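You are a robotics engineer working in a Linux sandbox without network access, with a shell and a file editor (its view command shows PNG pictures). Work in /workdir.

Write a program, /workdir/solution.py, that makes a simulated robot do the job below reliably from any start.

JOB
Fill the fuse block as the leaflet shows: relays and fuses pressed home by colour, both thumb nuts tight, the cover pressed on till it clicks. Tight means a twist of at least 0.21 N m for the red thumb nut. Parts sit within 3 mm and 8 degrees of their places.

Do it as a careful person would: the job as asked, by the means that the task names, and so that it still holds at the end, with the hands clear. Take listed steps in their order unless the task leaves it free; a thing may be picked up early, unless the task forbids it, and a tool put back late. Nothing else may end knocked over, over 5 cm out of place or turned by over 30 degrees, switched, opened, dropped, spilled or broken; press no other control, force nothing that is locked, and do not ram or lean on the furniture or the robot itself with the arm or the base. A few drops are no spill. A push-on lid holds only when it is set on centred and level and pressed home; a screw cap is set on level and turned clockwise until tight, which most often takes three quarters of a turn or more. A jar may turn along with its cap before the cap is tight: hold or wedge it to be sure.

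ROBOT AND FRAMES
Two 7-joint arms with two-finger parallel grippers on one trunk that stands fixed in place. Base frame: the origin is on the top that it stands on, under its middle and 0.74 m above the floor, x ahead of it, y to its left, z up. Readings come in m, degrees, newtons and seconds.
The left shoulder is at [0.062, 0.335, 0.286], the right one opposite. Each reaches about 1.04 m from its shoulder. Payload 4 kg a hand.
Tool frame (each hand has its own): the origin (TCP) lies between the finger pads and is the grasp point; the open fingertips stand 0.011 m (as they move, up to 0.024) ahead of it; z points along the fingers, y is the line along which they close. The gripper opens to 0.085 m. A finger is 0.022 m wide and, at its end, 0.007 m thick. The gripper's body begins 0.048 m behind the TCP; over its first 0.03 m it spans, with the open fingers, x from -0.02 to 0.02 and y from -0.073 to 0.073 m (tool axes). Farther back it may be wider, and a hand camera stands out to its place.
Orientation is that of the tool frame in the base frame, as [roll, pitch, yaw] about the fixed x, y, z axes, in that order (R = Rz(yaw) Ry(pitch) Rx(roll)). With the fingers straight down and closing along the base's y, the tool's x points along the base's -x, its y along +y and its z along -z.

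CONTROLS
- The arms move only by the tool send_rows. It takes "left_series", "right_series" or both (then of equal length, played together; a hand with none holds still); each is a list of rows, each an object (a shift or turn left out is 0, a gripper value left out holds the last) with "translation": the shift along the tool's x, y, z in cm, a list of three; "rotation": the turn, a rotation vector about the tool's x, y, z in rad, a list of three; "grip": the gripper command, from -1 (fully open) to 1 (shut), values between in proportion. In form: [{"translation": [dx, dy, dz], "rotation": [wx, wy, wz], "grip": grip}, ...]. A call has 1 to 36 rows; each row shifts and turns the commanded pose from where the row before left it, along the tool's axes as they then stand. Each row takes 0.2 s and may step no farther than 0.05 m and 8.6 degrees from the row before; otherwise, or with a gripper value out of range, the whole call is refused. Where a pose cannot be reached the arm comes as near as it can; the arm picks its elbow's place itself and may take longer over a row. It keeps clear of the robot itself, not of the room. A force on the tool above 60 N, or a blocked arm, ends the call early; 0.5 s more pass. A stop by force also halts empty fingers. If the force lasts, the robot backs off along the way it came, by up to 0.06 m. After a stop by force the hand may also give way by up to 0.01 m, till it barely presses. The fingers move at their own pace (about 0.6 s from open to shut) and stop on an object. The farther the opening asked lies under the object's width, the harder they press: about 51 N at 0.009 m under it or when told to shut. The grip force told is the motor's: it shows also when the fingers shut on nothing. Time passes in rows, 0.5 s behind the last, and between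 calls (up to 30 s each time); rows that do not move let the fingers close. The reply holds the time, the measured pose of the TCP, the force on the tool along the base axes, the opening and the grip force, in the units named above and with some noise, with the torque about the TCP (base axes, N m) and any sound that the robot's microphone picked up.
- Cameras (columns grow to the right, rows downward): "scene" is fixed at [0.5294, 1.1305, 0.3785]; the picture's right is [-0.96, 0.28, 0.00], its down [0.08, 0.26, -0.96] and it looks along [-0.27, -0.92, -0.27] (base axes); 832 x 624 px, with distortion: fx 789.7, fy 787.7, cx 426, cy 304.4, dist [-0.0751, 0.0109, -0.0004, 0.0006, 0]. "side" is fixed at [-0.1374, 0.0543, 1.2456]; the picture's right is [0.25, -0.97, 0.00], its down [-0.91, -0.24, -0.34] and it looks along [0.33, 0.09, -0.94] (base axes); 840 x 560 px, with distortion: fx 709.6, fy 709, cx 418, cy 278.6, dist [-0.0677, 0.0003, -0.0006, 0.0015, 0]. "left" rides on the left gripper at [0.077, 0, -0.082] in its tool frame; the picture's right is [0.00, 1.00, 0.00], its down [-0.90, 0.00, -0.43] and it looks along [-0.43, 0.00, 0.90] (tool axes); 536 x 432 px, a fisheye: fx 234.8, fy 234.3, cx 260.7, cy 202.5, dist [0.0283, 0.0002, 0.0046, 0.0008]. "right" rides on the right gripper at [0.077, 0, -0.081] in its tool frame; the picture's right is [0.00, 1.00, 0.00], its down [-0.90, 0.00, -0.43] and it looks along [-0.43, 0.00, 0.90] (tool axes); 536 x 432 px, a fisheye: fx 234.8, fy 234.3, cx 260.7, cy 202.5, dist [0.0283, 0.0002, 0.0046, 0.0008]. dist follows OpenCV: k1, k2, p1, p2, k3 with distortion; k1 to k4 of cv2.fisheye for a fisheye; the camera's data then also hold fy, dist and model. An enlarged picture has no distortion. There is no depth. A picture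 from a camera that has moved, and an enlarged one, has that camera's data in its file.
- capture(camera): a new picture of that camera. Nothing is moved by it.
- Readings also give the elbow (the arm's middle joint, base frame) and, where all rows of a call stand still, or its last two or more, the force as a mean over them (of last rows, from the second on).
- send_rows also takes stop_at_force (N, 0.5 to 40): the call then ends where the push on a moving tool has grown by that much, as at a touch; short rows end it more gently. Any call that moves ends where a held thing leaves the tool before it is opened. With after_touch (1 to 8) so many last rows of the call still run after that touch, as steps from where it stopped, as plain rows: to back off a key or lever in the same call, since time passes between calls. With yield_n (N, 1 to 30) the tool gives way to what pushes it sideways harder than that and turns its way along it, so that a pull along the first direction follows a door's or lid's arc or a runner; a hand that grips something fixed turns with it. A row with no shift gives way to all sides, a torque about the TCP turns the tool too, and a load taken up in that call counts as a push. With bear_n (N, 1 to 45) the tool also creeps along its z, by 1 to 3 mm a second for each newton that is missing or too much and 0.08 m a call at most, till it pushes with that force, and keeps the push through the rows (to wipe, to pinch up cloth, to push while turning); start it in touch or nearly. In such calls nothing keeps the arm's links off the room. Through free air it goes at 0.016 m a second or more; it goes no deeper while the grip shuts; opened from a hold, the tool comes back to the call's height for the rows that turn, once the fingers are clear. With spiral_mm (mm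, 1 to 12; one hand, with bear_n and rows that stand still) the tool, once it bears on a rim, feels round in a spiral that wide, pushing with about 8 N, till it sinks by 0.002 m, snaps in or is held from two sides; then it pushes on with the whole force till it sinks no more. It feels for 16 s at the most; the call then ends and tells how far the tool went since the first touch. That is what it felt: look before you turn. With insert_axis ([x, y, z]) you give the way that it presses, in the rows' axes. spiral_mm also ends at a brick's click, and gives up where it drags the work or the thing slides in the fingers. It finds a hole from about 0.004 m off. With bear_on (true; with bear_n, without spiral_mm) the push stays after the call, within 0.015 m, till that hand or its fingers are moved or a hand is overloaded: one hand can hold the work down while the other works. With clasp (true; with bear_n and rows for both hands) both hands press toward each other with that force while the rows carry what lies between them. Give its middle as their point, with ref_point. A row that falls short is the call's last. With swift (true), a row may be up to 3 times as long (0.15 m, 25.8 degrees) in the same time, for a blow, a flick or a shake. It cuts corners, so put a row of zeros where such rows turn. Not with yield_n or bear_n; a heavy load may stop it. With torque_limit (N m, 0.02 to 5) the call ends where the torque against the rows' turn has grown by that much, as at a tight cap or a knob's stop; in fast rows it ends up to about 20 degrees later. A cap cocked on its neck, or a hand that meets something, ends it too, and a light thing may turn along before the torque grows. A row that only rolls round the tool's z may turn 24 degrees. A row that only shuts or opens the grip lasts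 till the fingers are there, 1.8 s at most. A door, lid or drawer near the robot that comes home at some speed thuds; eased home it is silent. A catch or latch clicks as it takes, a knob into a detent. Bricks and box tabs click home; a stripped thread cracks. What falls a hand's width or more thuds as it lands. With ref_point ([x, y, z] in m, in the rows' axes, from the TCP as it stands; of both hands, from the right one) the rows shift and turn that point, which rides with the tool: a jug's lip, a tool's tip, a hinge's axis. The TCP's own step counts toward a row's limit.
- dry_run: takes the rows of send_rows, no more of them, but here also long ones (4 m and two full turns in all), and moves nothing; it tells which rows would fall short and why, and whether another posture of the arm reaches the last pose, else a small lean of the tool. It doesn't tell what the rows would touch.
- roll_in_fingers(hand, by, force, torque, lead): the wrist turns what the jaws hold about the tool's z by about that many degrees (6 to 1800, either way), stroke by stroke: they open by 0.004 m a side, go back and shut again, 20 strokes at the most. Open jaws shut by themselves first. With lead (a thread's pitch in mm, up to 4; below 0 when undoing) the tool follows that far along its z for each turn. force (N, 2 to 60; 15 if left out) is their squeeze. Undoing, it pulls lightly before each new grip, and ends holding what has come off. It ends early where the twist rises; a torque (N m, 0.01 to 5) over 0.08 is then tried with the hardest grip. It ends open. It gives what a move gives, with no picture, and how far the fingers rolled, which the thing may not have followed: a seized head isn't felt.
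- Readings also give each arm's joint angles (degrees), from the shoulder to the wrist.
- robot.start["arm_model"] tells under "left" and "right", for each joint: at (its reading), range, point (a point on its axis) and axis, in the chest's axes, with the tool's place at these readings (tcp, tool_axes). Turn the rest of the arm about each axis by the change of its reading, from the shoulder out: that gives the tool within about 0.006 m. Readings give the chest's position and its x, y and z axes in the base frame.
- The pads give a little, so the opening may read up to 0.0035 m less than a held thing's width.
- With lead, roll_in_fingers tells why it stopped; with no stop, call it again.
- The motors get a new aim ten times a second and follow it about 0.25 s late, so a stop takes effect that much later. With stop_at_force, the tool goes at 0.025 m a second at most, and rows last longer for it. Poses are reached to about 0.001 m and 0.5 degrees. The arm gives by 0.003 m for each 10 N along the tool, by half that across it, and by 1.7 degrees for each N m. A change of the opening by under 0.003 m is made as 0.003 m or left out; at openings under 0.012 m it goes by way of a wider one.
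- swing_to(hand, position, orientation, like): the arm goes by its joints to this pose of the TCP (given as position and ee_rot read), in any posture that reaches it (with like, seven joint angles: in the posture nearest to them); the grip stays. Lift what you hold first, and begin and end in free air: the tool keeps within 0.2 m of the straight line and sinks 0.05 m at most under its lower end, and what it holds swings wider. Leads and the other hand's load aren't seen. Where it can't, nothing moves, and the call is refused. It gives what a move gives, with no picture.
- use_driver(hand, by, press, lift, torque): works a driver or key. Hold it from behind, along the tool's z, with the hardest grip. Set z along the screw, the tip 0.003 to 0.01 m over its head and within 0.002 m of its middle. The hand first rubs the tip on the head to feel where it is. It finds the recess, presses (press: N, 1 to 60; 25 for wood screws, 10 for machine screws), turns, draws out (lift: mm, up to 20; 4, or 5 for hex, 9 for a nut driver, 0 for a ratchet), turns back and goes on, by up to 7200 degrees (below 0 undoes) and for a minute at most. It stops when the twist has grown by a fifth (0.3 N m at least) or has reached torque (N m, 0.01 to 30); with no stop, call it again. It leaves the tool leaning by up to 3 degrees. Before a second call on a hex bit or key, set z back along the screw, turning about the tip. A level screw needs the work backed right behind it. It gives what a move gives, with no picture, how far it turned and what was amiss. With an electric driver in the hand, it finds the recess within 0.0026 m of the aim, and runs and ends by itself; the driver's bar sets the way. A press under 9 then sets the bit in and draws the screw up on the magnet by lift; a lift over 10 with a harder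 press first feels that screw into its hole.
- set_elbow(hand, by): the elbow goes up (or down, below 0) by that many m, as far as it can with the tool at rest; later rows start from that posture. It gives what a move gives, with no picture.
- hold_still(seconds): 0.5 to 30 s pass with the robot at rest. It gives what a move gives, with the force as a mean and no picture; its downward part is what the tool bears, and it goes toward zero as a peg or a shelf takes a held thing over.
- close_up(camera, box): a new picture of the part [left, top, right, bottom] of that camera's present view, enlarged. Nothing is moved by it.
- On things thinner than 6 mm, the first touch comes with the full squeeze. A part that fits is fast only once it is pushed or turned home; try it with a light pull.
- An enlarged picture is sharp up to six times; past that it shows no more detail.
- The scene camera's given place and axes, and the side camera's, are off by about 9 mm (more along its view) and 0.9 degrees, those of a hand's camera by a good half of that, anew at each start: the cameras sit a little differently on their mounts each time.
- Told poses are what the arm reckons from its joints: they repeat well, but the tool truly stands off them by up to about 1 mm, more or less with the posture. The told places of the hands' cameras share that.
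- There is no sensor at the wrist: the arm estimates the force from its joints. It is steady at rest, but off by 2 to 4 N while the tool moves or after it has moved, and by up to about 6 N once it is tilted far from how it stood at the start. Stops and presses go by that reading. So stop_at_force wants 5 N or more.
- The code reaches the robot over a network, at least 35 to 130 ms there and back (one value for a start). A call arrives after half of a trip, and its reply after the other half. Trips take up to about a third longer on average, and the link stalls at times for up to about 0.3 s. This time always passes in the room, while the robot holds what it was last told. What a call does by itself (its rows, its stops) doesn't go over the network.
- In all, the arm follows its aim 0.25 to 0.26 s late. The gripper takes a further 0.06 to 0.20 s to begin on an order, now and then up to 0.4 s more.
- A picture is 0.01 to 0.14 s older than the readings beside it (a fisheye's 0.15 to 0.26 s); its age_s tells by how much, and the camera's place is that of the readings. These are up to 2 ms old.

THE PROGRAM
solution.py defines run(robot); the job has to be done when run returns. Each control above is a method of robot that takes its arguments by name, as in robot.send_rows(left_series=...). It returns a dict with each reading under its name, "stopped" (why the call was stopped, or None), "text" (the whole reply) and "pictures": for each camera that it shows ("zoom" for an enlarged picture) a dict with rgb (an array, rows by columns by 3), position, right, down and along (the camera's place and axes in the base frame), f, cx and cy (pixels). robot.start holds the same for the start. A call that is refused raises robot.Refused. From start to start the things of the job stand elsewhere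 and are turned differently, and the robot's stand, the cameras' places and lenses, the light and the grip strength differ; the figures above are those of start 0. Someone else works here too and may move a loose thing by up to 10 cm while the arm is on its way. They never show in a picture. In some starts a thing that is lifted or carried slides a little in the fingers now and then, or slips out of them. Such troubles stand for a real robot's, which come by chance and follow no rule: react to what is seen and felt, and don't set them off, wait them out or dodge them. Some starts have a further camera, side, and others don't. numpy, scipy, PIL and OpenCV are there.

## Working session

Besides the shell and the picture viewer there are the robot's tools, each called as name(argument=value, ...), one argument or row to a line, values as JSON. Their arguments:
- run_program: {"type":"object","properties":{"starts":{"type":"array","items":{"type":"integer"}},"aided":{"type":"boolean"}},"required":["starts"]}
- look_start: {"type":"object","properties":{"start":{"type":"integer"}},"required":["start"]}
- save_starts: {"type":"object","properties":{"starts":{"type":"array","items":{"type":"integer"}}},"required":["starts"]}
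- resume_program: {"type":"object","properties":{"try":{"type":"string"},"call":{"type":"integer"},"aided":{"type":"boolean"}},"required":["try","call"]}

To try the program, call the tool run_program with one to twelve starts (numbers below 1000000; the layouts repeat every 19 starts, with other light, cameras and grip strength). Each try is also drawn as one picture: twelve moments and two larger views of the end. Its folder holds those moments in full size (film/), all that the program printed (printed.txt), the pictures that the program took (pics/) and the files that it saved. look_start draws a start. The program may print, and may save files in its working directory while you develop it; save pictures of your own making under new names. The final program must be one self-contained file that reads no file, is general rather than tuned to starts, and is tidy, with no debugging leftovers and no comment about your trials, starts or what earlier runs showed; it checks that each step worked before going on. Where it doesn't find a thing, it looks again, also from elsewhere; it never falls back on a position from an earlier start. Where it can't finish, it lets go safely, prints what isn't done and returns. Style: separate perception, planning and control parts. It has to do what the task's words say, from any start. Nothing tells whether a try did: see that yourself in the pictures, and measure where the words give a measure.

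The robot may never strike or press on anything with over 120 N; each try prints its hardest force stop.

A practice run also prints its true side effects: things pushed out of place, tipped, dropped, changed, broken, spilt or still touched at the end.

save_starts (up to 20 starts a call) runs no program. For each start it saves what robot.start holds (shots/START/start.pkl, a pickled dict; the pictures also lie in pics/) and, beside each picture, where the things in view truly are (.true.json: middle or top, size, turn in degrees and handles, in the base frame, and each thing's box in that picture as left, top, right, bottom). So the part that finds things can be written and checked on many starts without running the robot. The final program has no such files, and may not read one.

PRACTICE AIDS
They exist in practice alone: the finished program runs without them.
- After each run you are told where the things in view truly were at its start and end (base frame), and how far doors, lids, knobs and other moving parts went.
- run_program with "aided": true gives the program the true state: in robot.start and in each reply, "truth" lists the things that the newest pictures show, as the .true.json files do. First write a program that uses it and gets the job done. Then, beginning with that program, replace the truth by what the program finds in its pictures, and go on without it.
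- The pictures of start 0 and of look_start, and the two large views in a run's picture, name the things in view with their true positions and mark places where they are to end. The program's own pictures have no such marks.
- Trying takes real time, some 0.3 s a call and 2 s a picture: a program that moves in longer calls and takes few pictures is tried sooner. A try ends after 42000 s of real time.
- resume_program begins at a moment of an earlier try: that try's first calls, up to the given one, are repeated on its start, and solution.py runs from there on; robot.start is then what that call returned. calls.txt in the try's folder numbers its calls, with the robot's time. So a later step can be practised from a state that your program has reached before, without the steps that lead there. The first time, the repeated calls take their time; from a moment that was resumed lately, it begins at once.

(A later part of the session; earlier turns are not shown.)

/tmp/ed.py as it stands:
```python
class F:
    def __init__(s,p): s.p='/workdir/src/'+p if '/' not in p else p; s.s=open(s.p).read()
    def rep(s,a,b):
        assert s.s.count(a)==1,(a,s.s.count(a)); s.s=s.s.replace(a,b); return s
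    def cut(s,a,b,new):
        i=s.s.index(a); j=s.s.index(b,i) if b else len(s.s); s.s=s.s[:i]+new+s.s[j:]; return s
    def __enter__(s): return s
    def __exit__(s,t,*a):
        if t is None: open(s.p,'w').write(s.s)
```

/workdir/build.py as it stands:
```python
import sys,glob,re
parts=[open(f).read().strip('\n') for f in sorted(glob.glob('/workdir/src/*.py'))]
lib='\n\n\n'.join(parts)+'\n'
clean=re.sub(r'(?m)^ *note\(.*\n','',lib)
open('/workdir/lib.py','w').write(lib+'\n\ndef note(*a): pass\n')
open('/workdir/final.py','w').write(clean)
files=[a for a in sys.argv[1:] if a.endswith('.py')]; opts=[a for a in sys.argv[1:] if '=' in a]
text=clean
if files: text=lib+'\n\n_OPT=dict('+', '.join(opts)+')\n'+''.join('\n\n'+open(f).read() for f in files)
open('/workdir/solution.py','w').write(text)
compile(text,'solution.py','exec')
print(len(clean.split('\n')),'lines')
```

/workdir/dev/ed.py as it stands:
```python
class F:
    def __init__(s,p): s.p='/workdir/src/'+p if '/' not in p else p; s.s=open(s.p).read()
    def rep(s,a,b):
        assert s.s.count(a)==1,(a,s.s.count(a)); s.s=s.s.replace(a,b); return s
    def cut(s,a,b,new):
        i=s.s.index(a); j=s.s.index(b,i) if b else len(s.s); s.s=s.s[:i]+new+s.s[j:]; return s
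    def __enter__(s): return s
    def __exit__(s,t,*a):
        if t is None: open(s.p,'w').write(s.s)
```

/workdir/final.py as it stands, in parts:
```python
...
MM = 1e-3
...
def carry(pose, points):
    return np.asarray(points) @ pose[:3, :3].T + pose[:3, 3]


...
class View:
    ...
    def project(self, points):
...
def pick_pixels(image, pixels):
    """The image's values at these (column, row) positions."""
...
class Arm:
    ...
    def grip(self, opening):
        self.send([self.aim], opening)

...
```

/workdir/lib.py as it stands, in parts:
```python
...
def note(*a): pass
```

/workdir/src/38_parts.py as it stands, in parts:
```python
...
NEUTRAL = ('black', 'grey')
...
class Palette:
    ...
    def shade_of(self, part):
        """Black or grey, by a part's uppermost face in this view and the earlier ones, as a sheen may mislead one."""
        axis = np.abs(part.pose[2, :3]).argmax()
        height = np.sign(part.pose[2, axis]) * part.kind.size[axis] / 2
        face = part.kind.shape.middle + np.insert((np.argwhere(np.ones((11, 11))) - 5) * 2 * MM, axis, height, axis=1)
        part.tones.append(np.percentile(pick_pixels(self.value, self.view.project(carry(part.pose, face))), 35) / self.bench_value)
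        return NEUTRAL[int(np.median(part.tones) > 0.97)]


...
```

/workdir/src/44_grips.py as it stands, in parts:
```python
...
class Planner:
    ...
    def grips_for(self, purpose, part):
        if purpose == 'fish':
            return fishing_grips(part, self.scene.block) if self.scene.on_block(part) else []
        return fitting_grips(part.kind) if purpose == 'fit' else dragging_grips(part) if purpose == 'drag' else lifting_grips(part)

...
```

```bash
cd /workdir && sed -n 1,135p src/44_grips.py
```

```text
# ======================================================================================
# Planning: grips, and how a part gets from where it lies to its seat
# ======================================================================================

HOVER = 70 * MM
PAD_WIDTH = 22 * MM
RELEASE = 6 * MM                # how much wider than a fitted part the jaws open to leave it
LEAST_DEPTH = 5 * MM            # of a grip from above; the pads squeeze a part out of a shallower one
LEAST_BITE = 5                  # square mm on which each pad has to bear
SURE_PAD = np.float32([(9.5, -36), (9.5, -1.5), (-9.5, -1.5), (-9.5, -36)])    # a pad less its rim, in mm


@dataclass(eq=False)
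class Grip:
    """How the jaws take a part: the tool's pose in the part's frame."""
    pose: np.ndarray
    width: float
    cost: float = 0.0
    play: float = 8 * MM
    rough: bool = False     # whether the part may turn as the jaws shut

    @property
    def opening(self):
        return self.width + self.play


def grip_round(shape, tips, cost=0.0):
    """The grip with the fingertips at a pose in a shape's frame, centred on what is between the pads.

    None if the pads would hardly get hold of the body.
    """
    back = invert(tips)
    x, y, z = carry(back, shape.skeleton).T
    held = y[(np.abs(x) < PAD_WIDTH / 2) & (z < -0.3 * MM)]
    if len(held) < 6 or np.ptp(held) > 0.07:
        return None
    corners = [carry(back, np.vstack(solid.rings)) / MM for solid in shape.solids if solid.role == 'body']
    bite = min(sum(bearing_area(points * [1, side, 1], (side * held).max() / MM) for points in corners) for side in (1, -1))
    if bite < LEAST_BITE:
        return None
    return Grip(tips @ shift(y=(held.min() + held.max()) / 2, z=-tip_reach(np.ptp(held))), np.ptp(held), cost + 40 / bite)


def bearing_area(corners, pad):
    """The area in which a pad at some y bears on a solid; all in mm, from the middle between the fingertips."""
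    face = corners[np.abs(corners[:, 1] - pad) < 1.2]
    if len(face) < 3 or corners[:, 1].max() > pad + 1.2:
        return 0.0
    return cv2.intersectConvexConvex(cv2.convexHull(np.float32(face[:, ::2])), SURE_PAD)[0]


@functools.cache
def fitting_grips(kind):
    """The grips from above with which a part can be put into its seat."""
    yaws = {NUT: range(0, 360, 30), RELAY: range(0, 360, 90)}.get(kind, (0, 180))
    most = {NUT: 0, BLADE: 50, COVER: 40}.get(kind, 30)
    shares = [share for share in (1, 0.8, 0.55) if share * kind.hold_depth > LEAST_DEPTH]
    grips = []
    for yaw, lean, share in itertools.product(yaws, range(-most, most + 1, 10), shares):
        depth, slope = share * kind.hold_depth, np.radians(abs(lean))
        corner = np.sign(lean) * min(PAD_WIDTH / 2, depth / 2 / max(np.tan(slope), 0.01))
        tips = (downward([0, 0, kind.shape.high[2] - depth], yaw) @ shift(x=-corner)
                @ turn('y', lean) @ shift(x=np.sign(lean) * PAD_WIDTH / 2))
        grips.append(grip_round(kind.shape, tips, abs(lean) / 3 + 16 * (1 - share) ** 2))
    return [grip for grip in grips if grip]


def lifting_grips(part):
    """The grips with which a part can be lifted from the way it lies."""
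    shape, grips = part.kind.shape, []
    corners = carry(part.pose, shape.body_corners) - part.middle
    if part.kind is not NUT:
        closings = [axis for axis in part.pose[:3, :3].T if abs(axis[2]) < 0.6]
    elif abs(part.pose[2, 2]) > 0.95:
        closings = [turn('z', heading)[:3, 0] for heading in range(0, 180, 30)]
    else:
        closings = [unit(np.cross(UP, part.pose[:3, 2]))]
    height = np.ptp(corners[:, 2])
    levels = (0.4 * MM, 1.2 * MM) if height < 10 * MM else (0.15 * height, 0.6 * height)
    for closing, level, side, lean in itertools.product(closings, levels, (1, -1), (0, 15, -15, 30, -30, 45, -45)):
        across = side * unit(closing * [1, 1, abs(closing[2]) > 0.09])
        down = unit(across[2] * across - UP)
        lowest_line = frame(part.middle, np.c_[np.cross(across, down), across, down]) @ shift(z=(corners @ down).max() - level)
        for offset in np.sign(lean) * np.array([4, 0, -4, -8, -12]) if lean else (0, 6, -6, 12.1, -12.1):
            tips = lowest_line @ shift(x=offset * MM) @ turn('y', lean) @ shift(x=np.sign(lean) * PAD_WIDTH / 2)
            grips.append(grip_round(shape, invert(part.pose) @ tips, abs(lean) / 6))
    return [replace(grip, cost=grip.cost + extra, play=play * MM) for grip in grips if grip for play, extra in ((8, 0), (4, 5))]


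def fishing_grips(part, block):
    """Rough grips that shut along the block's rows, for a part that is lodged between them."""
    local = invert(block) @ part.pose
    corners, pins_ahead = carry(local, part.kind.shape.corners), abs(local[0, 2])
    (left, _, bottom), (right, _, top), own = corners.min(0), corners.max(0), carry(invert(block), part.middle)[1]
    lines = [y for y in (*AISLES, own, own + 4 * MM, own - 4 * MM) if abs(y - own) < 10 * MM]
    return [Grip(invert(part.pose) @ block @ downward([(left + right) / 2, y, level + tip_reach(0.01)], yaw),
                 right - left, (abs(y - own) + level - bottom) / (2 * MM) + 25 * pins_ahead ** 2, 6 * MM, rough=True)
            for y, yaw, level in itertools.product(lines, (90, -90), np.arange(bottom + 0.5 * MM, (bottom + top) / 2, 2 * MM))]


def dragging_grips(part):
    """The poses in which the shut fingers are just over a part, to press on it and drag it along."""
    top, grips = [*part.middle[:2], carry(part.pose, part.kind.shape.corners)[:, 2].max()], []
    for yaw, (lean, offset) in itertools.product(range(0, 360, 30), ((0, 0), (0, 7), (0, -7), (20, 0), (-20, 0), (40, 0), (-40, 0))):
        pose = fingertips_over(top, downward((0, 0, 0), yaw, lean)) @ shift(x=offset * MM)
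        grips.append(Grip(invert(part.pose) @ pose, 0.0, abs(lean) / 6 + abs(offset) / 4, 0.0))
    return grips


def fingertips_over(point, attitude):
    """The tool's pose, turned in some way, with the lowest bit of the shut hand just over a point."""
    corners = carry(attitude, hand_shape(0).corners)
    return frame(point + 0.5 * MM * UP - corners[corners[:, 2] < corners[:, 2].min() + 0.1 * MM].mean(0)) @ attitude


def leaves_room(giving, taking):
    """Whether the other hand can take a part with its grip while one hand holds it; the fingertips may just touch."""
    return taking.pose[:3, 2] @ giving.pose[:3, 2] < 0.4 and all(
        room([(hand_shape(first), giving.pose)], [(hand_shape(second), backed(taking.pose, 1.7 * MM))], MM) > 0.7 * MM
        for first, second in ((giving.width, taking.width), (giving.width, taking.opening), (giving.opening, taking.width)))


def upward(pose):
    """The steepest way up for a tool that does not lead along the line on which its jaws close."""
    return unit(UP - pose[2, 1] * pose[:3, 1])


def above(pose, height):
    return frame(height * upward(pose)) @ pose


def backed(pose, distance):
    return pose @ shift(z=-distance)
```

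```bash
cd /workdir && sed -n 135,420p src/44_grips.py
```

```text
def swept(shape, pose, way):
    """A shape at some places along a straight shift."""
    return [(shape, frame(way * share) @ pose) for share in np.linspace(0, 1, int(np.linalg.norm(way) / (8 * MM)))[1:]]


def cheapest(options, rest_of_cost, limit=np.inf):
    """An option of nearly the least total cost, and that cost; the rest is only worked out where it matters.

    options: pairs of a first cost and an option.
    """
    best = None
    for cost, option in sorted(options, key=lambda pair: pair[0]):
        if cost >= limit - 1.5 * (best is not None):
            break
        total = cost + rest_of_cost(option)
        if total < limit:
            best, limit = option, total
    return best, limit if best is not None else np.inf


@dataclass
class Pick:
    """An arm goes for a part, to 'fit' it, 'pass' it to the other hand, or 'move', 'drag' or 'fish' it to a better place."""
    arm: 'Arm'
    part: Part
    grip: Grip
    purpose: str

    @property
    def pose(self):
        return self.part.pose @ self.grip.pose

    @property
    def way_out(self):
        """The direction in which the hand comes back; a part in a slot has to come straight up."""
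        return upward(self.pose) if self.part.pose[2, 2] > 0.8 else -self.pose[:3, 2]

    def drawn_back(self, distance):
        return frame(distance * self.way_out) @ self.pose


class Planner:
    """Chooses arms and grips. Costs are in the units of a posture's strain."""
    DETOURS = {'fit': 0.0, 'pass': 9.0, 'move': 30.0, 'drag': 34.0, 'fish': 40.0}

    def __init__(self, arms, scene):
        self.arms, self.scene = arms, scene
        self.tried = []     # tool poses that have had their turn
        self.chance = np.random.default_rng(0)

    def posture_cost(self, arm, pose, start):
        """The cost of the postures for a short straight way to a pose."""
        first = stance(arm, start)
        last = first and stance(arm, pose)
        if not last or np.abs(first.joints - last.joints).max() > 40:
            return np.inf
        gaps = [gap_between(pose, other) for other in self.tried if np.abs(other - pose)[:3, 3].max() < 8 * MM]
        apart = arms_apart(arm, first.joints, arm.partner, arm.partner.home.joints)
        return (max(first.strain, last.strain) + first.travel / 90 + 400 * max(0.0, 0.135 - apart)
                + 5 * sum(angle < 8 for _, angle in gaps)
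                + 10 * sum(np.abs(first.joints - joints).max() < 20 for joints in arm.barred))

    @staticmethod
    def crowding(grip, drawn_back, bodies, held=()):
        """The cost of the tight places on the open hand's way to a grip."""
        way = [(hand_shape(grip.opening), drawn_back(gap * MM)) for gap in (0, 3, 15, 32, 50, 70)]
        shut = [(hand_shape(grip.width), drawn_back(0))]
        if min(lowest(shut + way), room(shut + way[:1], bodies, MM)) < 0 or room(way[:1], held, MM) < 0.3 * MM:
            return np.inf
        least = room(way[1:], bodies, 3 * MM)
        from_robot = room(way[-1:], [body for body in bodies if body[0] in (ARM_BASE, TRUNK)], 12 * MM)
        return 2 * (3 - least / MM) + 12 - from_robot / MM if least > 0.4 * MM else np.inf

    def seating(self, arm, seat, grip):
        """The pose in the block's frame in which an arm with that grip seats a part, and its cost."""
        def tool(pose):
            return self.scene.block @ pose @ grip.pose

        def first_cost(pose):
            cost = self.posture_cost(arm, tool(pose), above(tool(pose), HOVER))
            return cost + abs(stance(arm, tool(pose)).joints[6]) / 40 if seat.kind is NUT and cost < np.inf else cost

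        poses = [seat.pose @ turn('z', twin) for twin in seat.kind.twins]
        stray = next(filter(self.scene.on_block, self.scene.loose_for(seat)), None)
        bodies = self.scene.bodies(without=stray, loose=seat.kind is not COVER)
        return cheapest([(first_cost(pose), pose) for pose in poses], lambda pose: self.crowding(
            Grip(grip.pose, grip.width, play=RELEASE), functools.partial(above, tool(pose)), bodies))

    def fitting_ways(self, seat):
        """For each arm, the grips with which it can fill a seat, and how much more than the best each costs."""
        grips = fitting_grips(seat.kind)
        if seat.kind is NUT:
            costs = {arm: self.seating(arm, seat, grips[0])[1] for arm in self.arms}
            ways = {arm: [(grip.cost + costs[arm], grip) for grip in grips] for arm in self.arms}
        else:
            ways = {arm: [(grip.cost + self.seating(arm, seat, grip)[1], grip) for grip in grips] for arm in self.arms}
        least = min(cost for arm in ways for cost, _ in ways[arm])
        return {arm: sorted(((cost - least, grip) for cost, grip in ways[arm] if cost < np.inf), key=lambda way: way[0])
                for arm in ways}

    def pick_for(self, seat):
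        """The best way to go for one of the loose parts that belong in a seat, or None."""
        parts, ways = self.scene.loose_for(seat), self.fitting_ways(seat)
        if not any(ways.values()):
            raise Setback('neither hand can get at the seat')
        best, limit = self.useful_pick(parts, ways)
        for purpose, part in itertools.product(('move', 'drag', 'fish'), parts):
            if limit > self.DETOURS[purpose]:
                grips, spare = self.grips_for(purpose, part), limit - self.DETOURS[purpose]
                pick, cost = self.dragging_pick(part, grips, spare) if purpose == 'drag' else self.lifting_pick(part, grips, spare, purpose)
                best, limit = pick or best, min(cost + self.DETOURS[purpose], limit)
        self.tried += [best.pose] if best else []
        return best

    def grips_for(self, purpose, part):
        if purpose == 'fish':
            return fishing_grips(part, self.scene.block) if self.scene.on_block(part) else []
        return fitting_grips(part.kind) if purpose == 'fit' else dragging_grips(part) if purpose == 'drag' else lifting_grips(part)

    def adjusted(self, pick, pose):
        """A pick fitted anew to its part, as near as can be to a tool pose; None if it is no longer free."""
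        picks = [replace(pick, grip=grip) for grip in self.grips_for(pick.purpose, pick.part) if grip.play == pick.grip.play]
        nearest = min(picks, key=lambda other: np.dot(gap_between(other.pose, pose), (1 / MM, 1)), default=None)
        return nearest if nearest and self.pick_cost(nearest) < np.inf else None

    def pick_cost(self, pick):
        cost = self.posture_cost(pick.arm, pick.pose, pick.drawn_back(HOVER))
        if cost == np.inf:
            return cost
        cost += 40 * max(0.0, 0.7 - pick.part.quality)
        cost += self.crowding(pick.grip, pick.drawn_back, self.scene.bodies(without=pick.part), [pick.part.body])
        if cost < np.inf and self.scene.is_wedged(pick.part):
            return np.inf if pick.purpose == 'drag' else cost + self.steadying(pick)[1] / 2
        return cost

    def placing_cost(self, place):
        cost = self.posture_cost(place.arm, place.pose, place.drawn_back(HOVER))
        return cost if cost == np.inf else cost + self.crowding(place.grip, place.drawn_back, self.scene.bodies())

    def lifting_pick(self, part, grips, limit, purpose='move'):
        """The best pick that just lifts a part, and its cost, if that is under a limit."""
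        return cheapest([(grip.cost, Pick(arm, part, grip, purpose)) for grip in grips for arm in self.arms], self.pick_cost, limit)

    def dragging_pick(self, part, grips, limit):
        """The best pick that drags a part into the open, and its cost, if that is under a limit."""
        ways = self.drag_ways(part)
        least = min((cost for cost, _ in ways), default=np.inf)

        def rest_of_cost(pick):
            cost = self.pick_cost(pick)
            return cost if cost == np.inf else cost + self.drag_way(pick, ways)[1] - least

        return cheapest([(grip.cost + least, Pick(arm, part, grip, 'drag')) for grip in grips for arm in self.arms], rest_of_cost, limit)

    def drag_ways(self, part):
        """The free level shifts of a part, each after its cost: that of the way, and of lifting it from the end."""
        bodies, bench, shape = self.scene.bodies(without=part), self.scene.bench, part.kind.shape
        raised, grips, found = shift(z=2 * MM) @ part.pose, lifting_grips(part), []
        tightest = min(room([(shape, raised)], bodies), MM) - 0.3 * MM
        ways = [length * turn('z', heading)[:3, 0] for length in (0.03, 0.05, 0.08, 0.11, 0.16) for heading in range(0, 360, 30)]
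        clearances = pick_pixels(bench.clearances(bodies, bench_edge=True), bench.cells(part.middle + ways)[:, ::-1])
        for way, clear in zip(ways, clearances):
            if clear > shape.radius and room(swept(shape, raised, way), bodies) > tightest:
                lifting = self.lifting_pick(replace(part, pose=frame(way) @ part.pose), grips, 20)[1]
                found.append((100 * max(0.05 - clear, 0) + 30 * np.linalg.norm(way) + min(lifting, 25), way))
        return found

    def drag_way(self, pick, ways):
        """The best of a part's ways along which the dragging hand gets too, and its cost."""
        bodies = self.scene.bodies(without=pick.part)

        def hand_cost(way):
            cost = self.posture_cost(pick.arm, frame(way) @ pick.pose, pick.pose) / 4
            return cost if cost < np.inf and room(swept(hand_shape(0), pick.pose, way), bodies) > MM else np.inf

        return cheapest(ways, hand_cost)

    def steadying(self, pick):
        """The tool pose in which the other hand holds the tray down while a part is pulled out of it, and its cost."""
        arm, shut, options = pick.arm.partner, Grip(UPRIGHT, 0.0, play=0.0), []
        pulling = [(hand_shape(pick.grip.opening), pick.drawn_back(gap)) for gap in (0, 0.025, 0.05)]
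        joints = stance(pick.arm, pick.pose).joints
        for distance, heading in itertools.product((0.03, 0.05), range(0, 360, 30)):
            spot = np.r_[pick.part.middle[:2], TRAY_TOP] + distance * turn('z', heading)[:3, 0]
            pushed, pulled = (TRAY.high[:2] + [[1], [-1]] * point[:2] for point in carry(invert(self.scene.tray), [spot, pick.part.middle]))
            leverage = (pushed / pulled).min()      # about the tray's edges
            attitudes = [tipped(heading + 180, lean) @ downward((0, 0, 0), heading + yaw) for lean in (35, 50) for yaw in range(0, 360, 90)]
            options += [(50 * (1 - leverage), fingertips_over(spot, attitude)) for attitude in attitudes if leverage > 0.45]

        def rest_of_cost(pose):
            cost = self.posture_cost(arm, pose, backed(pose, HOVER))
            if (cost == np.inf or arms_apart(arm, stance(arm, pose).joints, pick.arm, joints) < 0.115
                    or room([(hand_shape(0), backed(pose, gap)) for gap in (0, HOVER)], pulling) < 6 * MM):
                return np.inf
            return cost + self.crowding(shut, functools.partial(backed, pose), self.scene.bodies())

        return cheapest(options, rest_of_cost)

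    def useful_pick(self, parts, ways):
        """The best pick after which the part can be fitted, straight away or by the other hand."""
        options = [(cost, Pick(arm, part, grip, 'fit')) for part in parts if part.pose[2, 2] > 0.8
                   for arm in self.arms for cost, grip in ways[arm]]
        best, limit = cheapest(options, self.pick_cost)
        options = [(self.DETOURS['pass'] + grip.cost + ways[arm.partner][0][0], Pick(arm, part, grip, 'pass'))
                   for part in parts if limit > self.DETOURS['pass'] and part.pose[2, 2] <= 0.8
                   for grip in lifting_grips(part) for arm in self.arms if ways[arm.partner] and grip.cost < 11]
        passing, cost = cheapest(options, lambda pick: self.passing_cost(pick, ways[pick.arm.partner]), limit)
        return (passing, cost) if passing else (best, limit)

    def passing_cost(self, pick, ways):
        upright = [grip for grip in fitting_grips(pick.part.kind) if grip.pose[2, 2] < -0.999]
        shallowest = max(grip.pose[2, 3] for grip in upright)
        if not any(leaves_room(pick.grip, grip) for grip in upright if grip.pose[2, 3] > shallowest - 0.1 * MM):
            return np.inf
        cost = self.pick_cost(pick)
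        taking = (dear for dear, grip in ways if cost < np.inf and leaves_room(pick.grip, grip))
        return cost + next(taking, np.inf) - ways[0][0]

    def meeting(self, giver, giving, ways):
        """The pose in which a hand best holds a part out, and the other hand's grip on it."""
        options = []
        for cost, grip in itertools.islice((way for way in ways if leaves_room(giving, way[1])), 4):
            inward = unit(grip.pose[:3, 2] - giving.pose[:3, 2]) * giver.outward
            total = giving.pose[:3, 2] + grip.pose[:3, 2]
            down = unit(total) if np.linalg.norm(total) > 0.3 else unit(np.cross(inward, giving.pose[:3, 1]))
            axes = np.array([np.cross(inward, -down), inward, -down])
            for x, z, roll in itertools.product((0.34, 0.42), (0.13, 0.19), range(0, 360, 30) if np.linalg.norm(total) < 0.3 else (0, 25, -25)):
                part = shift(x, 0, z) @ turn('y', roll) @ frame(axes=axes)
                options.append((cost + 30 * (z - 0.13) + (abs(roll) == 25), (part, grip)))
        best, _ = cheapest(options, lambda option: self.meeting_cost(giver, giving, *option))
        if best is None:
            raise Setback('the hands find no way to meet')
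        return best

    def taking(self, giver, ways, planned):
        """The grip near a planned tool pose with which the other hand takes over what a hand holds out, or None."""
        giving, part = giver.load_grip, giver.load_in_place.pose
        turns = [(cost, gap_between(part @ grip.pose, planned)[1], grip) for cost, grip in ways]
        options = [(cost + angle / 5, grip) for cost, angle, grip in turns if angle < 25]
        return cheapest(options, lambda grip: 0.0 if leaves_room(giving, grip) else np.inf)[0]

    def meeting_cost(self, giver, giving, part, taking):
        hands = [(giver, giving), (giver.partner, taking)]
        cost = sum(self.posture_cost(arm, part @ grip.pose, backed(part @ grip.pose, HOVER)) for arm, grip in hands)
        bodies = [(hand_shape(grip.opening), backed(part @ grip.pose, gap)) for _, grip in hands for gap in (0, HOVER)]
        return cost if cost < np.inf and min(lowest(bodies), room(bodies, self.scene.bodies())) > 25 * MM else np.inf

    def showing(self, arm):
        """Tool poses at which an arm shows the part in its hand to the other one, and that one looks at it."""
        tips = arm.load_grip.pose @ shift(z=tip_reach(arm.load_width))
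        looks = [(0.0, Grip(backed(tips @ turn('x', side) @ turn('z', roll), 0.06), 0.02))
                 for side in (90, -90) for roll in (0, 180)]
        part, look = self.meeting(arm, arm.load_grip, looks)
        return part @ arm.load_grip.pose, part @ look.pose

    def resting_place(self, arm, seat):
        """Where an arm can lay its part on the bare bench, if possible so that it can go on to its seat."""
        load, grip, shape = arm.load, arm.load_grip, arm.load.kind.shape
        options, bodies = [], self.scene.bodies()
        spots = self.scene.free_spots(min(shape.radius, 0.07))[:40]
        for rest, twin, heading in itertools.product(load.kind.rests, load.kind.twins, range(0, 360, 30)):
            pose = turn('z', heading) @ rest @ turn('z', twin) @ frame(-shape.middle)
            lean = 1 + (pose @ grip.pose)[2, 2]
            if lean < 0.4:
                low = lowest([(shape, pose), (hand_shape(grip.width), pose @ grip.pose)])
                options += [(number / 4 + 10 * np.linalg.norm(spot - arm.pose[:2, 3]) + 10 * lean + self.chance.uniform(0, 4),
                             Part(load.kind, load.colour, shift(*spot, 0.7 * MM - low) @ pose, 1.0))
                            for number, spot in enumerate(spots)]
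        places = (Pick(arm, part, grip, 'move') for _, part in sorted(options, key=lambda pair: pair[0]))
        places = (place for place in places if room([place.part.body], bodies) > 10 * MM and self.placing_cost(place) < 8)
        places, ways = list(itertools.islice(places, 8)), self.fitting_ways(seat)
        if not places:
            raise Setback(f'there is no place to set the {load} down')
        return next((place for place in places if self.useful_pick([place.part], ways)[1] < 24), places[0])
```

```bash
cd /workdir && ./py - <<'E'
from ed import F
with F('44_grips.py') as f:
    f.rep("""        picks = [replace(pick, grip=grip) for grip in self.grips_for(pick.purpose, pick.part) if grip.play == pick.grip.play]
""","""        picks = [replace(pick, grip=grip) for grip in self.grips_for(pick.purpose, pick.part)
                 if grip.play == pick.grip.play and abs(grip.width - pick.grip.width) < 2.5 * MM]
""")
with F('38_parts.py') as f:
    f.rep("""np.percentile(pick_pixels(self.value, self.view.project(carry(part.pose, face))), 35) / self.bench_value)
        return NEUTRAL[int(np.median(part.tones) > 0.97)]""","""np.median(pick_pixels(self.value, self.view.project(carry(part.pose, face)))) / self.bench_value)
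        return NEUTRAL[int(np.mean(part.tones) > 0.96)]""")
E
python build.py; cat src/74_fitting.py
```

```text
2767 lines
# ======================================================================================
# Control: putting parts into their seats
# ======================================================================================

NUT_TORQUE = 0.3    # N m; tight is 0.21
NUT_PITCH = 1.25    # mm
HOME = 3 * MM       # how far over its seat a part may seem to be when it is home
PUSHES = (12, 20, 27, 33, 39, 45, 51)   # N
FEELING_OFFSETS = [(0, 0), (1.7, 0), (-1.7, 0), (0, 1.7), (0, -1.7)]    # mm


class Fitter:
    """Sets the part in a hand into its seat, makes it fast and checks that it is."""

    def __init__(self, scene, planner, mover, handler):
        self.scene, self.planner, self.mover, self.handler = scene, planner, mover, handler

    def fill(self, seat):
        if self.scene.on_stud(self.scene.loose_for(seat)[0], seat):
            self.tighten_again(seat)
        else:
            self.fit(self.handler.fetch(seat), seat)

    def fit(self, arm, seat):
        misses = 0
        for _ in range(6):
            pose = self.hover(arm, seat)
            with arm.reaching_in(upward(arm.aim)):
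                goal = self.line_up(arm, seat, pose)
                clicks = arm.link.clicks
                if goal is not None and (self.feel_in if seat.kind is BLADE else self.lower_in)(arm, goal):
                    part = replace(arm.load, pose=goal)
                    fast = self.make_fast(arm, goal, clicks)
                    arm.let_go(arm.load_width + RELEASE)
                    break
            misses += goal is not None
            if misses == 3:
                self.planner.tried.append(tool_for(arm, goal, 0))
                raise Setback(f'the {arm.load} does not go in')
            if seat.kind is not COVER:
                self.handler.inspect(arm)
        else:
            raise Setback(f'the {arm.load} does not stay put in the fingers')
        self.confirm(arm, seat, part, fast)

    def hover(self, arm, seat):
        """Carry the part over its seat; returns the pose on the block that it is to end in."""
        pose, _ = self.planner.seating(arm, seat, arm.load_grip)
        if pose is None:
            raise Setback(f'the {arm.side} arm cannot seat the {arm.load} as it is held')
        try:
            self.mover.go(stance(arm, tool_for(arm, arm.block @ pose, HOVER)))
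        except Setback:
            self.planner.tried.append(tool_for(arm, arm.block @ pose, 0))
            raise
        check_hold(arm)
        return pose

    def line_up(self, arm, seat, pose):
        """See the part and its seat in one view. Returns the pose to end in; None if the part has slid."""
        goal = arm.block @ pose
        arm.slide(tool_for(arm, goal, seat.kind.engage + 12 * MM), 0.02, rest=2)
        view, unmoved = measure_load(arm, [arm], 0.11)
        block = local_block(view, arm.block, goal[:3, 3], [part.body for part in (arm.load_in_place, *self.scene.fitted.values())])
        note('line_up', seat.label, arm.side, 'lean %.0f' % np.degrees(np.arccos(min(1, -arm.pose[2, 2]))), 'block', None if block is None else ((block - arm.block)[:3, 3] / MM).round(1))
        return first_of(block, arm.block) @ pose if unmoved else None

    @staticmethod
    def lower_in(arm, goal):
        """Lower a part into its seat, if need be feeling round for it. Tells whether it went in."""
        engage = arm.load.kind.engage
        arm.slide(tool_for(arm, goal, engage + 3 * MM), 4 * MM, rest=1, stop_at_force=TOUCH)
        for options in ({}, {'spiral_mm': 4}):
            arm.bear(10, 1.8, **options)
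            check_hold(arm)
            note('lowered', ((arm.load_in_place.pose - goal)[:3, 3] / MM).round(1))
            if (arm.load_in_place.pose - goal)[2, 3] < engage - 2.5 * MM:
                return True
        return False

    @staticmethod
    def feel_in(arm, goal):
        """Try a short-pinned fuse at and around its seat: the contacts yield to a push, the socket's top does not."""
        engage, clicks = arm.load.kind.engage, arm.link.clicks
        for offset in FEELING_OFFSETS:
            place = goal @ shift(*np.array(offset) * MM)
            arm.slide(tool_for(arm, place, engage + 3 * MM), 4 * MM, rest=1, stop_at_force=TOUCH)
            arm.follow([tool_for(arm, place, engage + 0.5 * MM)] * 2)
            sunk = arm.press((4, 12, 20))
            check_hold(arm)
            note('felt', offset, 'sunk %.1f' % (sunk / MM), ((arm.load_in_place.pose - goal)[:3, 3] / MM).round(1))
            if sunk > 0.9 * MM or arm.link.clicks > clicks:
                return True
            arm.follow([shift(z=4 * MM) @ arm.aim])
        return False

    def make_fast(self, arm, goal, clicks):
        """Tighten a nut, or press a push fit until it has clicked and lies flush. Tells whether it is fast."""
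        if arm.load.kind is MAIN:
            return True
        if arm.load.kind is NUT:
            return self.tighten(arm, goal)
        arm.press(PUSHES if arm.link.clicks == clicks else PUSHES[:3])
        return arm.link.clicks > clicks

    @staticmethod
    def tighten(arm, goal):
        """Screw a nut on, going down with it after each round of strokes. Tells whether it is tight."""
        start, travel, turns = arm.pose[:3, 3], (arm.load_in_place.pose - goal)[2, 3] - MM, 0.0
        with contextlib.suppress(Setback):
            for _ in range(6):
                degrees, tight = arm.roll(1800, NUT_TORQUE, NUT_PITCH)
                note('rolled', degrees, (arm.pose[:3, 3] - start) / MM)
                if tight or not degrees:
                    return tight
                turns += degrees / 360
                arm.grip(arm.load_width + 2 * RELEASE)
                lower = start - min(turns * NUT_PITCH * MM, max(travel, 0)) * UP
                arm.slide(frame(lower, arm.aim[:3, :3]), 4 * MM, rest=1, stop_at_force=TOUCH)
        return False

    def tighten_again(self, seat):
        """Take a new grip on a nut that is on its stud but not yet tight."""
        pick = self.handler.approach(seat)
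        arm, goal = pick.arm, pick.arm.block @ seat.pose
        with arm.reaching_in(UP):
            arm.slide(pick.drawn_back(25 * MM), 0.02)
            self.handler.close_in(arm, pick.drawn_back(12 * MM), pick.part, pick.grip)
            tight = self.tighten(arm, goal)
            arm.let_go(arm.load_width + RELEASE)
        self.scene.loose.remove(pick.part)
        self.confirm(arm, seat, replace(pick.part, pose=goal), tight)

    def confirm(self, arm, seat, part, fast):
        """Look whether a part that has been let go is home. Of a push fit, a click tells more than the picture."""
        seen = self.look_at(arm, part)
        if seat.kind in (MAIN, NUT):
            home = fast and is_home(seen, part)
        elif fast:
            home = True
            if not is_home(seen, part):
                self.press_top(arm, part, 0)
        else:
            home = seen is not None and any(self.press_top(arm, replace(part, pose=seen), along) for along in (0, 0.33, -0.33))
        if not home:
            self.scene.loose += [] if seen is None else [replace(part, pose=seen)]
            raise Setback(f'the {part} is not home')
        self.scene.fitted[seat] = part

    def look_at(self, arm, part):
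        """The pose in which a part stands in its seat, or None if it is not there."""
        shape, bodies, views = part.kind.shape, self.scene.bodies(), [close_look(arm, part, 0.08)]
        poses = [fit_pose(shape, shift(z=lift) @ part.pose, views, (0.5, 0.5, 2, 3, 3, 1), bodies)
                 for lift in np.arange(0, part.kind.engage, 2.5 * MM)]
        pose, quality = best_of(shape, poses, views, bodies)
        note('look_at', part, 'off', ((pose - part.pose)[:3, 3] / MM).round(1), 'ang %.1f q %.2f' % (gap_between(pose, part.pose)[1], quality))
        return pose if quality > 0.5 else None

    @staticmethod
    def press_top(arm, part, along):
        """Press with the shut fingertips on a part's top, some share of its length off the middle. Tells whether it clicked."""
        top, clicks = carry(part.pose, [along * part.kind.size[0], 0, part.kind.shape.high[2]]), arm.link.clicks
        lower_end = np.clip(-arm.aim[2, 0] / 0.1, -1, 1) * (PAD_WIDTH / 2 - 2 * MM)
        touching = frame(top, arm.aim[:3, :3]) @ shift(x=-lower_end, z=-tip_reach(0))
        arm.grip(0)
        with arm.reaching_in(upward(touching)):
            arm.slide(above(touching, 15 * MM), 0.02)
            arm.follow(straight(arm.aim, touching, 4 * MM) + [touching], stop_at_force=TOUCH)
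            arm.press((5, *PUSHES))
        return arm.link.clicks > clicks


def is_home(seen, part):
    return seen is not None and (seen - part.pose)[2, 3] < HOME


def tool_for(arm, goal, height):
    """The tool's pose with the part in the hand at some height over a goal."""
    return shift(z=height) @ goal @ invert(arm.load.pose)
```

```bash
cd /workdir && python build.py && cp -r src bak/src_052 && grep -c "note(" solution.py
```

```text
2767 lines
0
```

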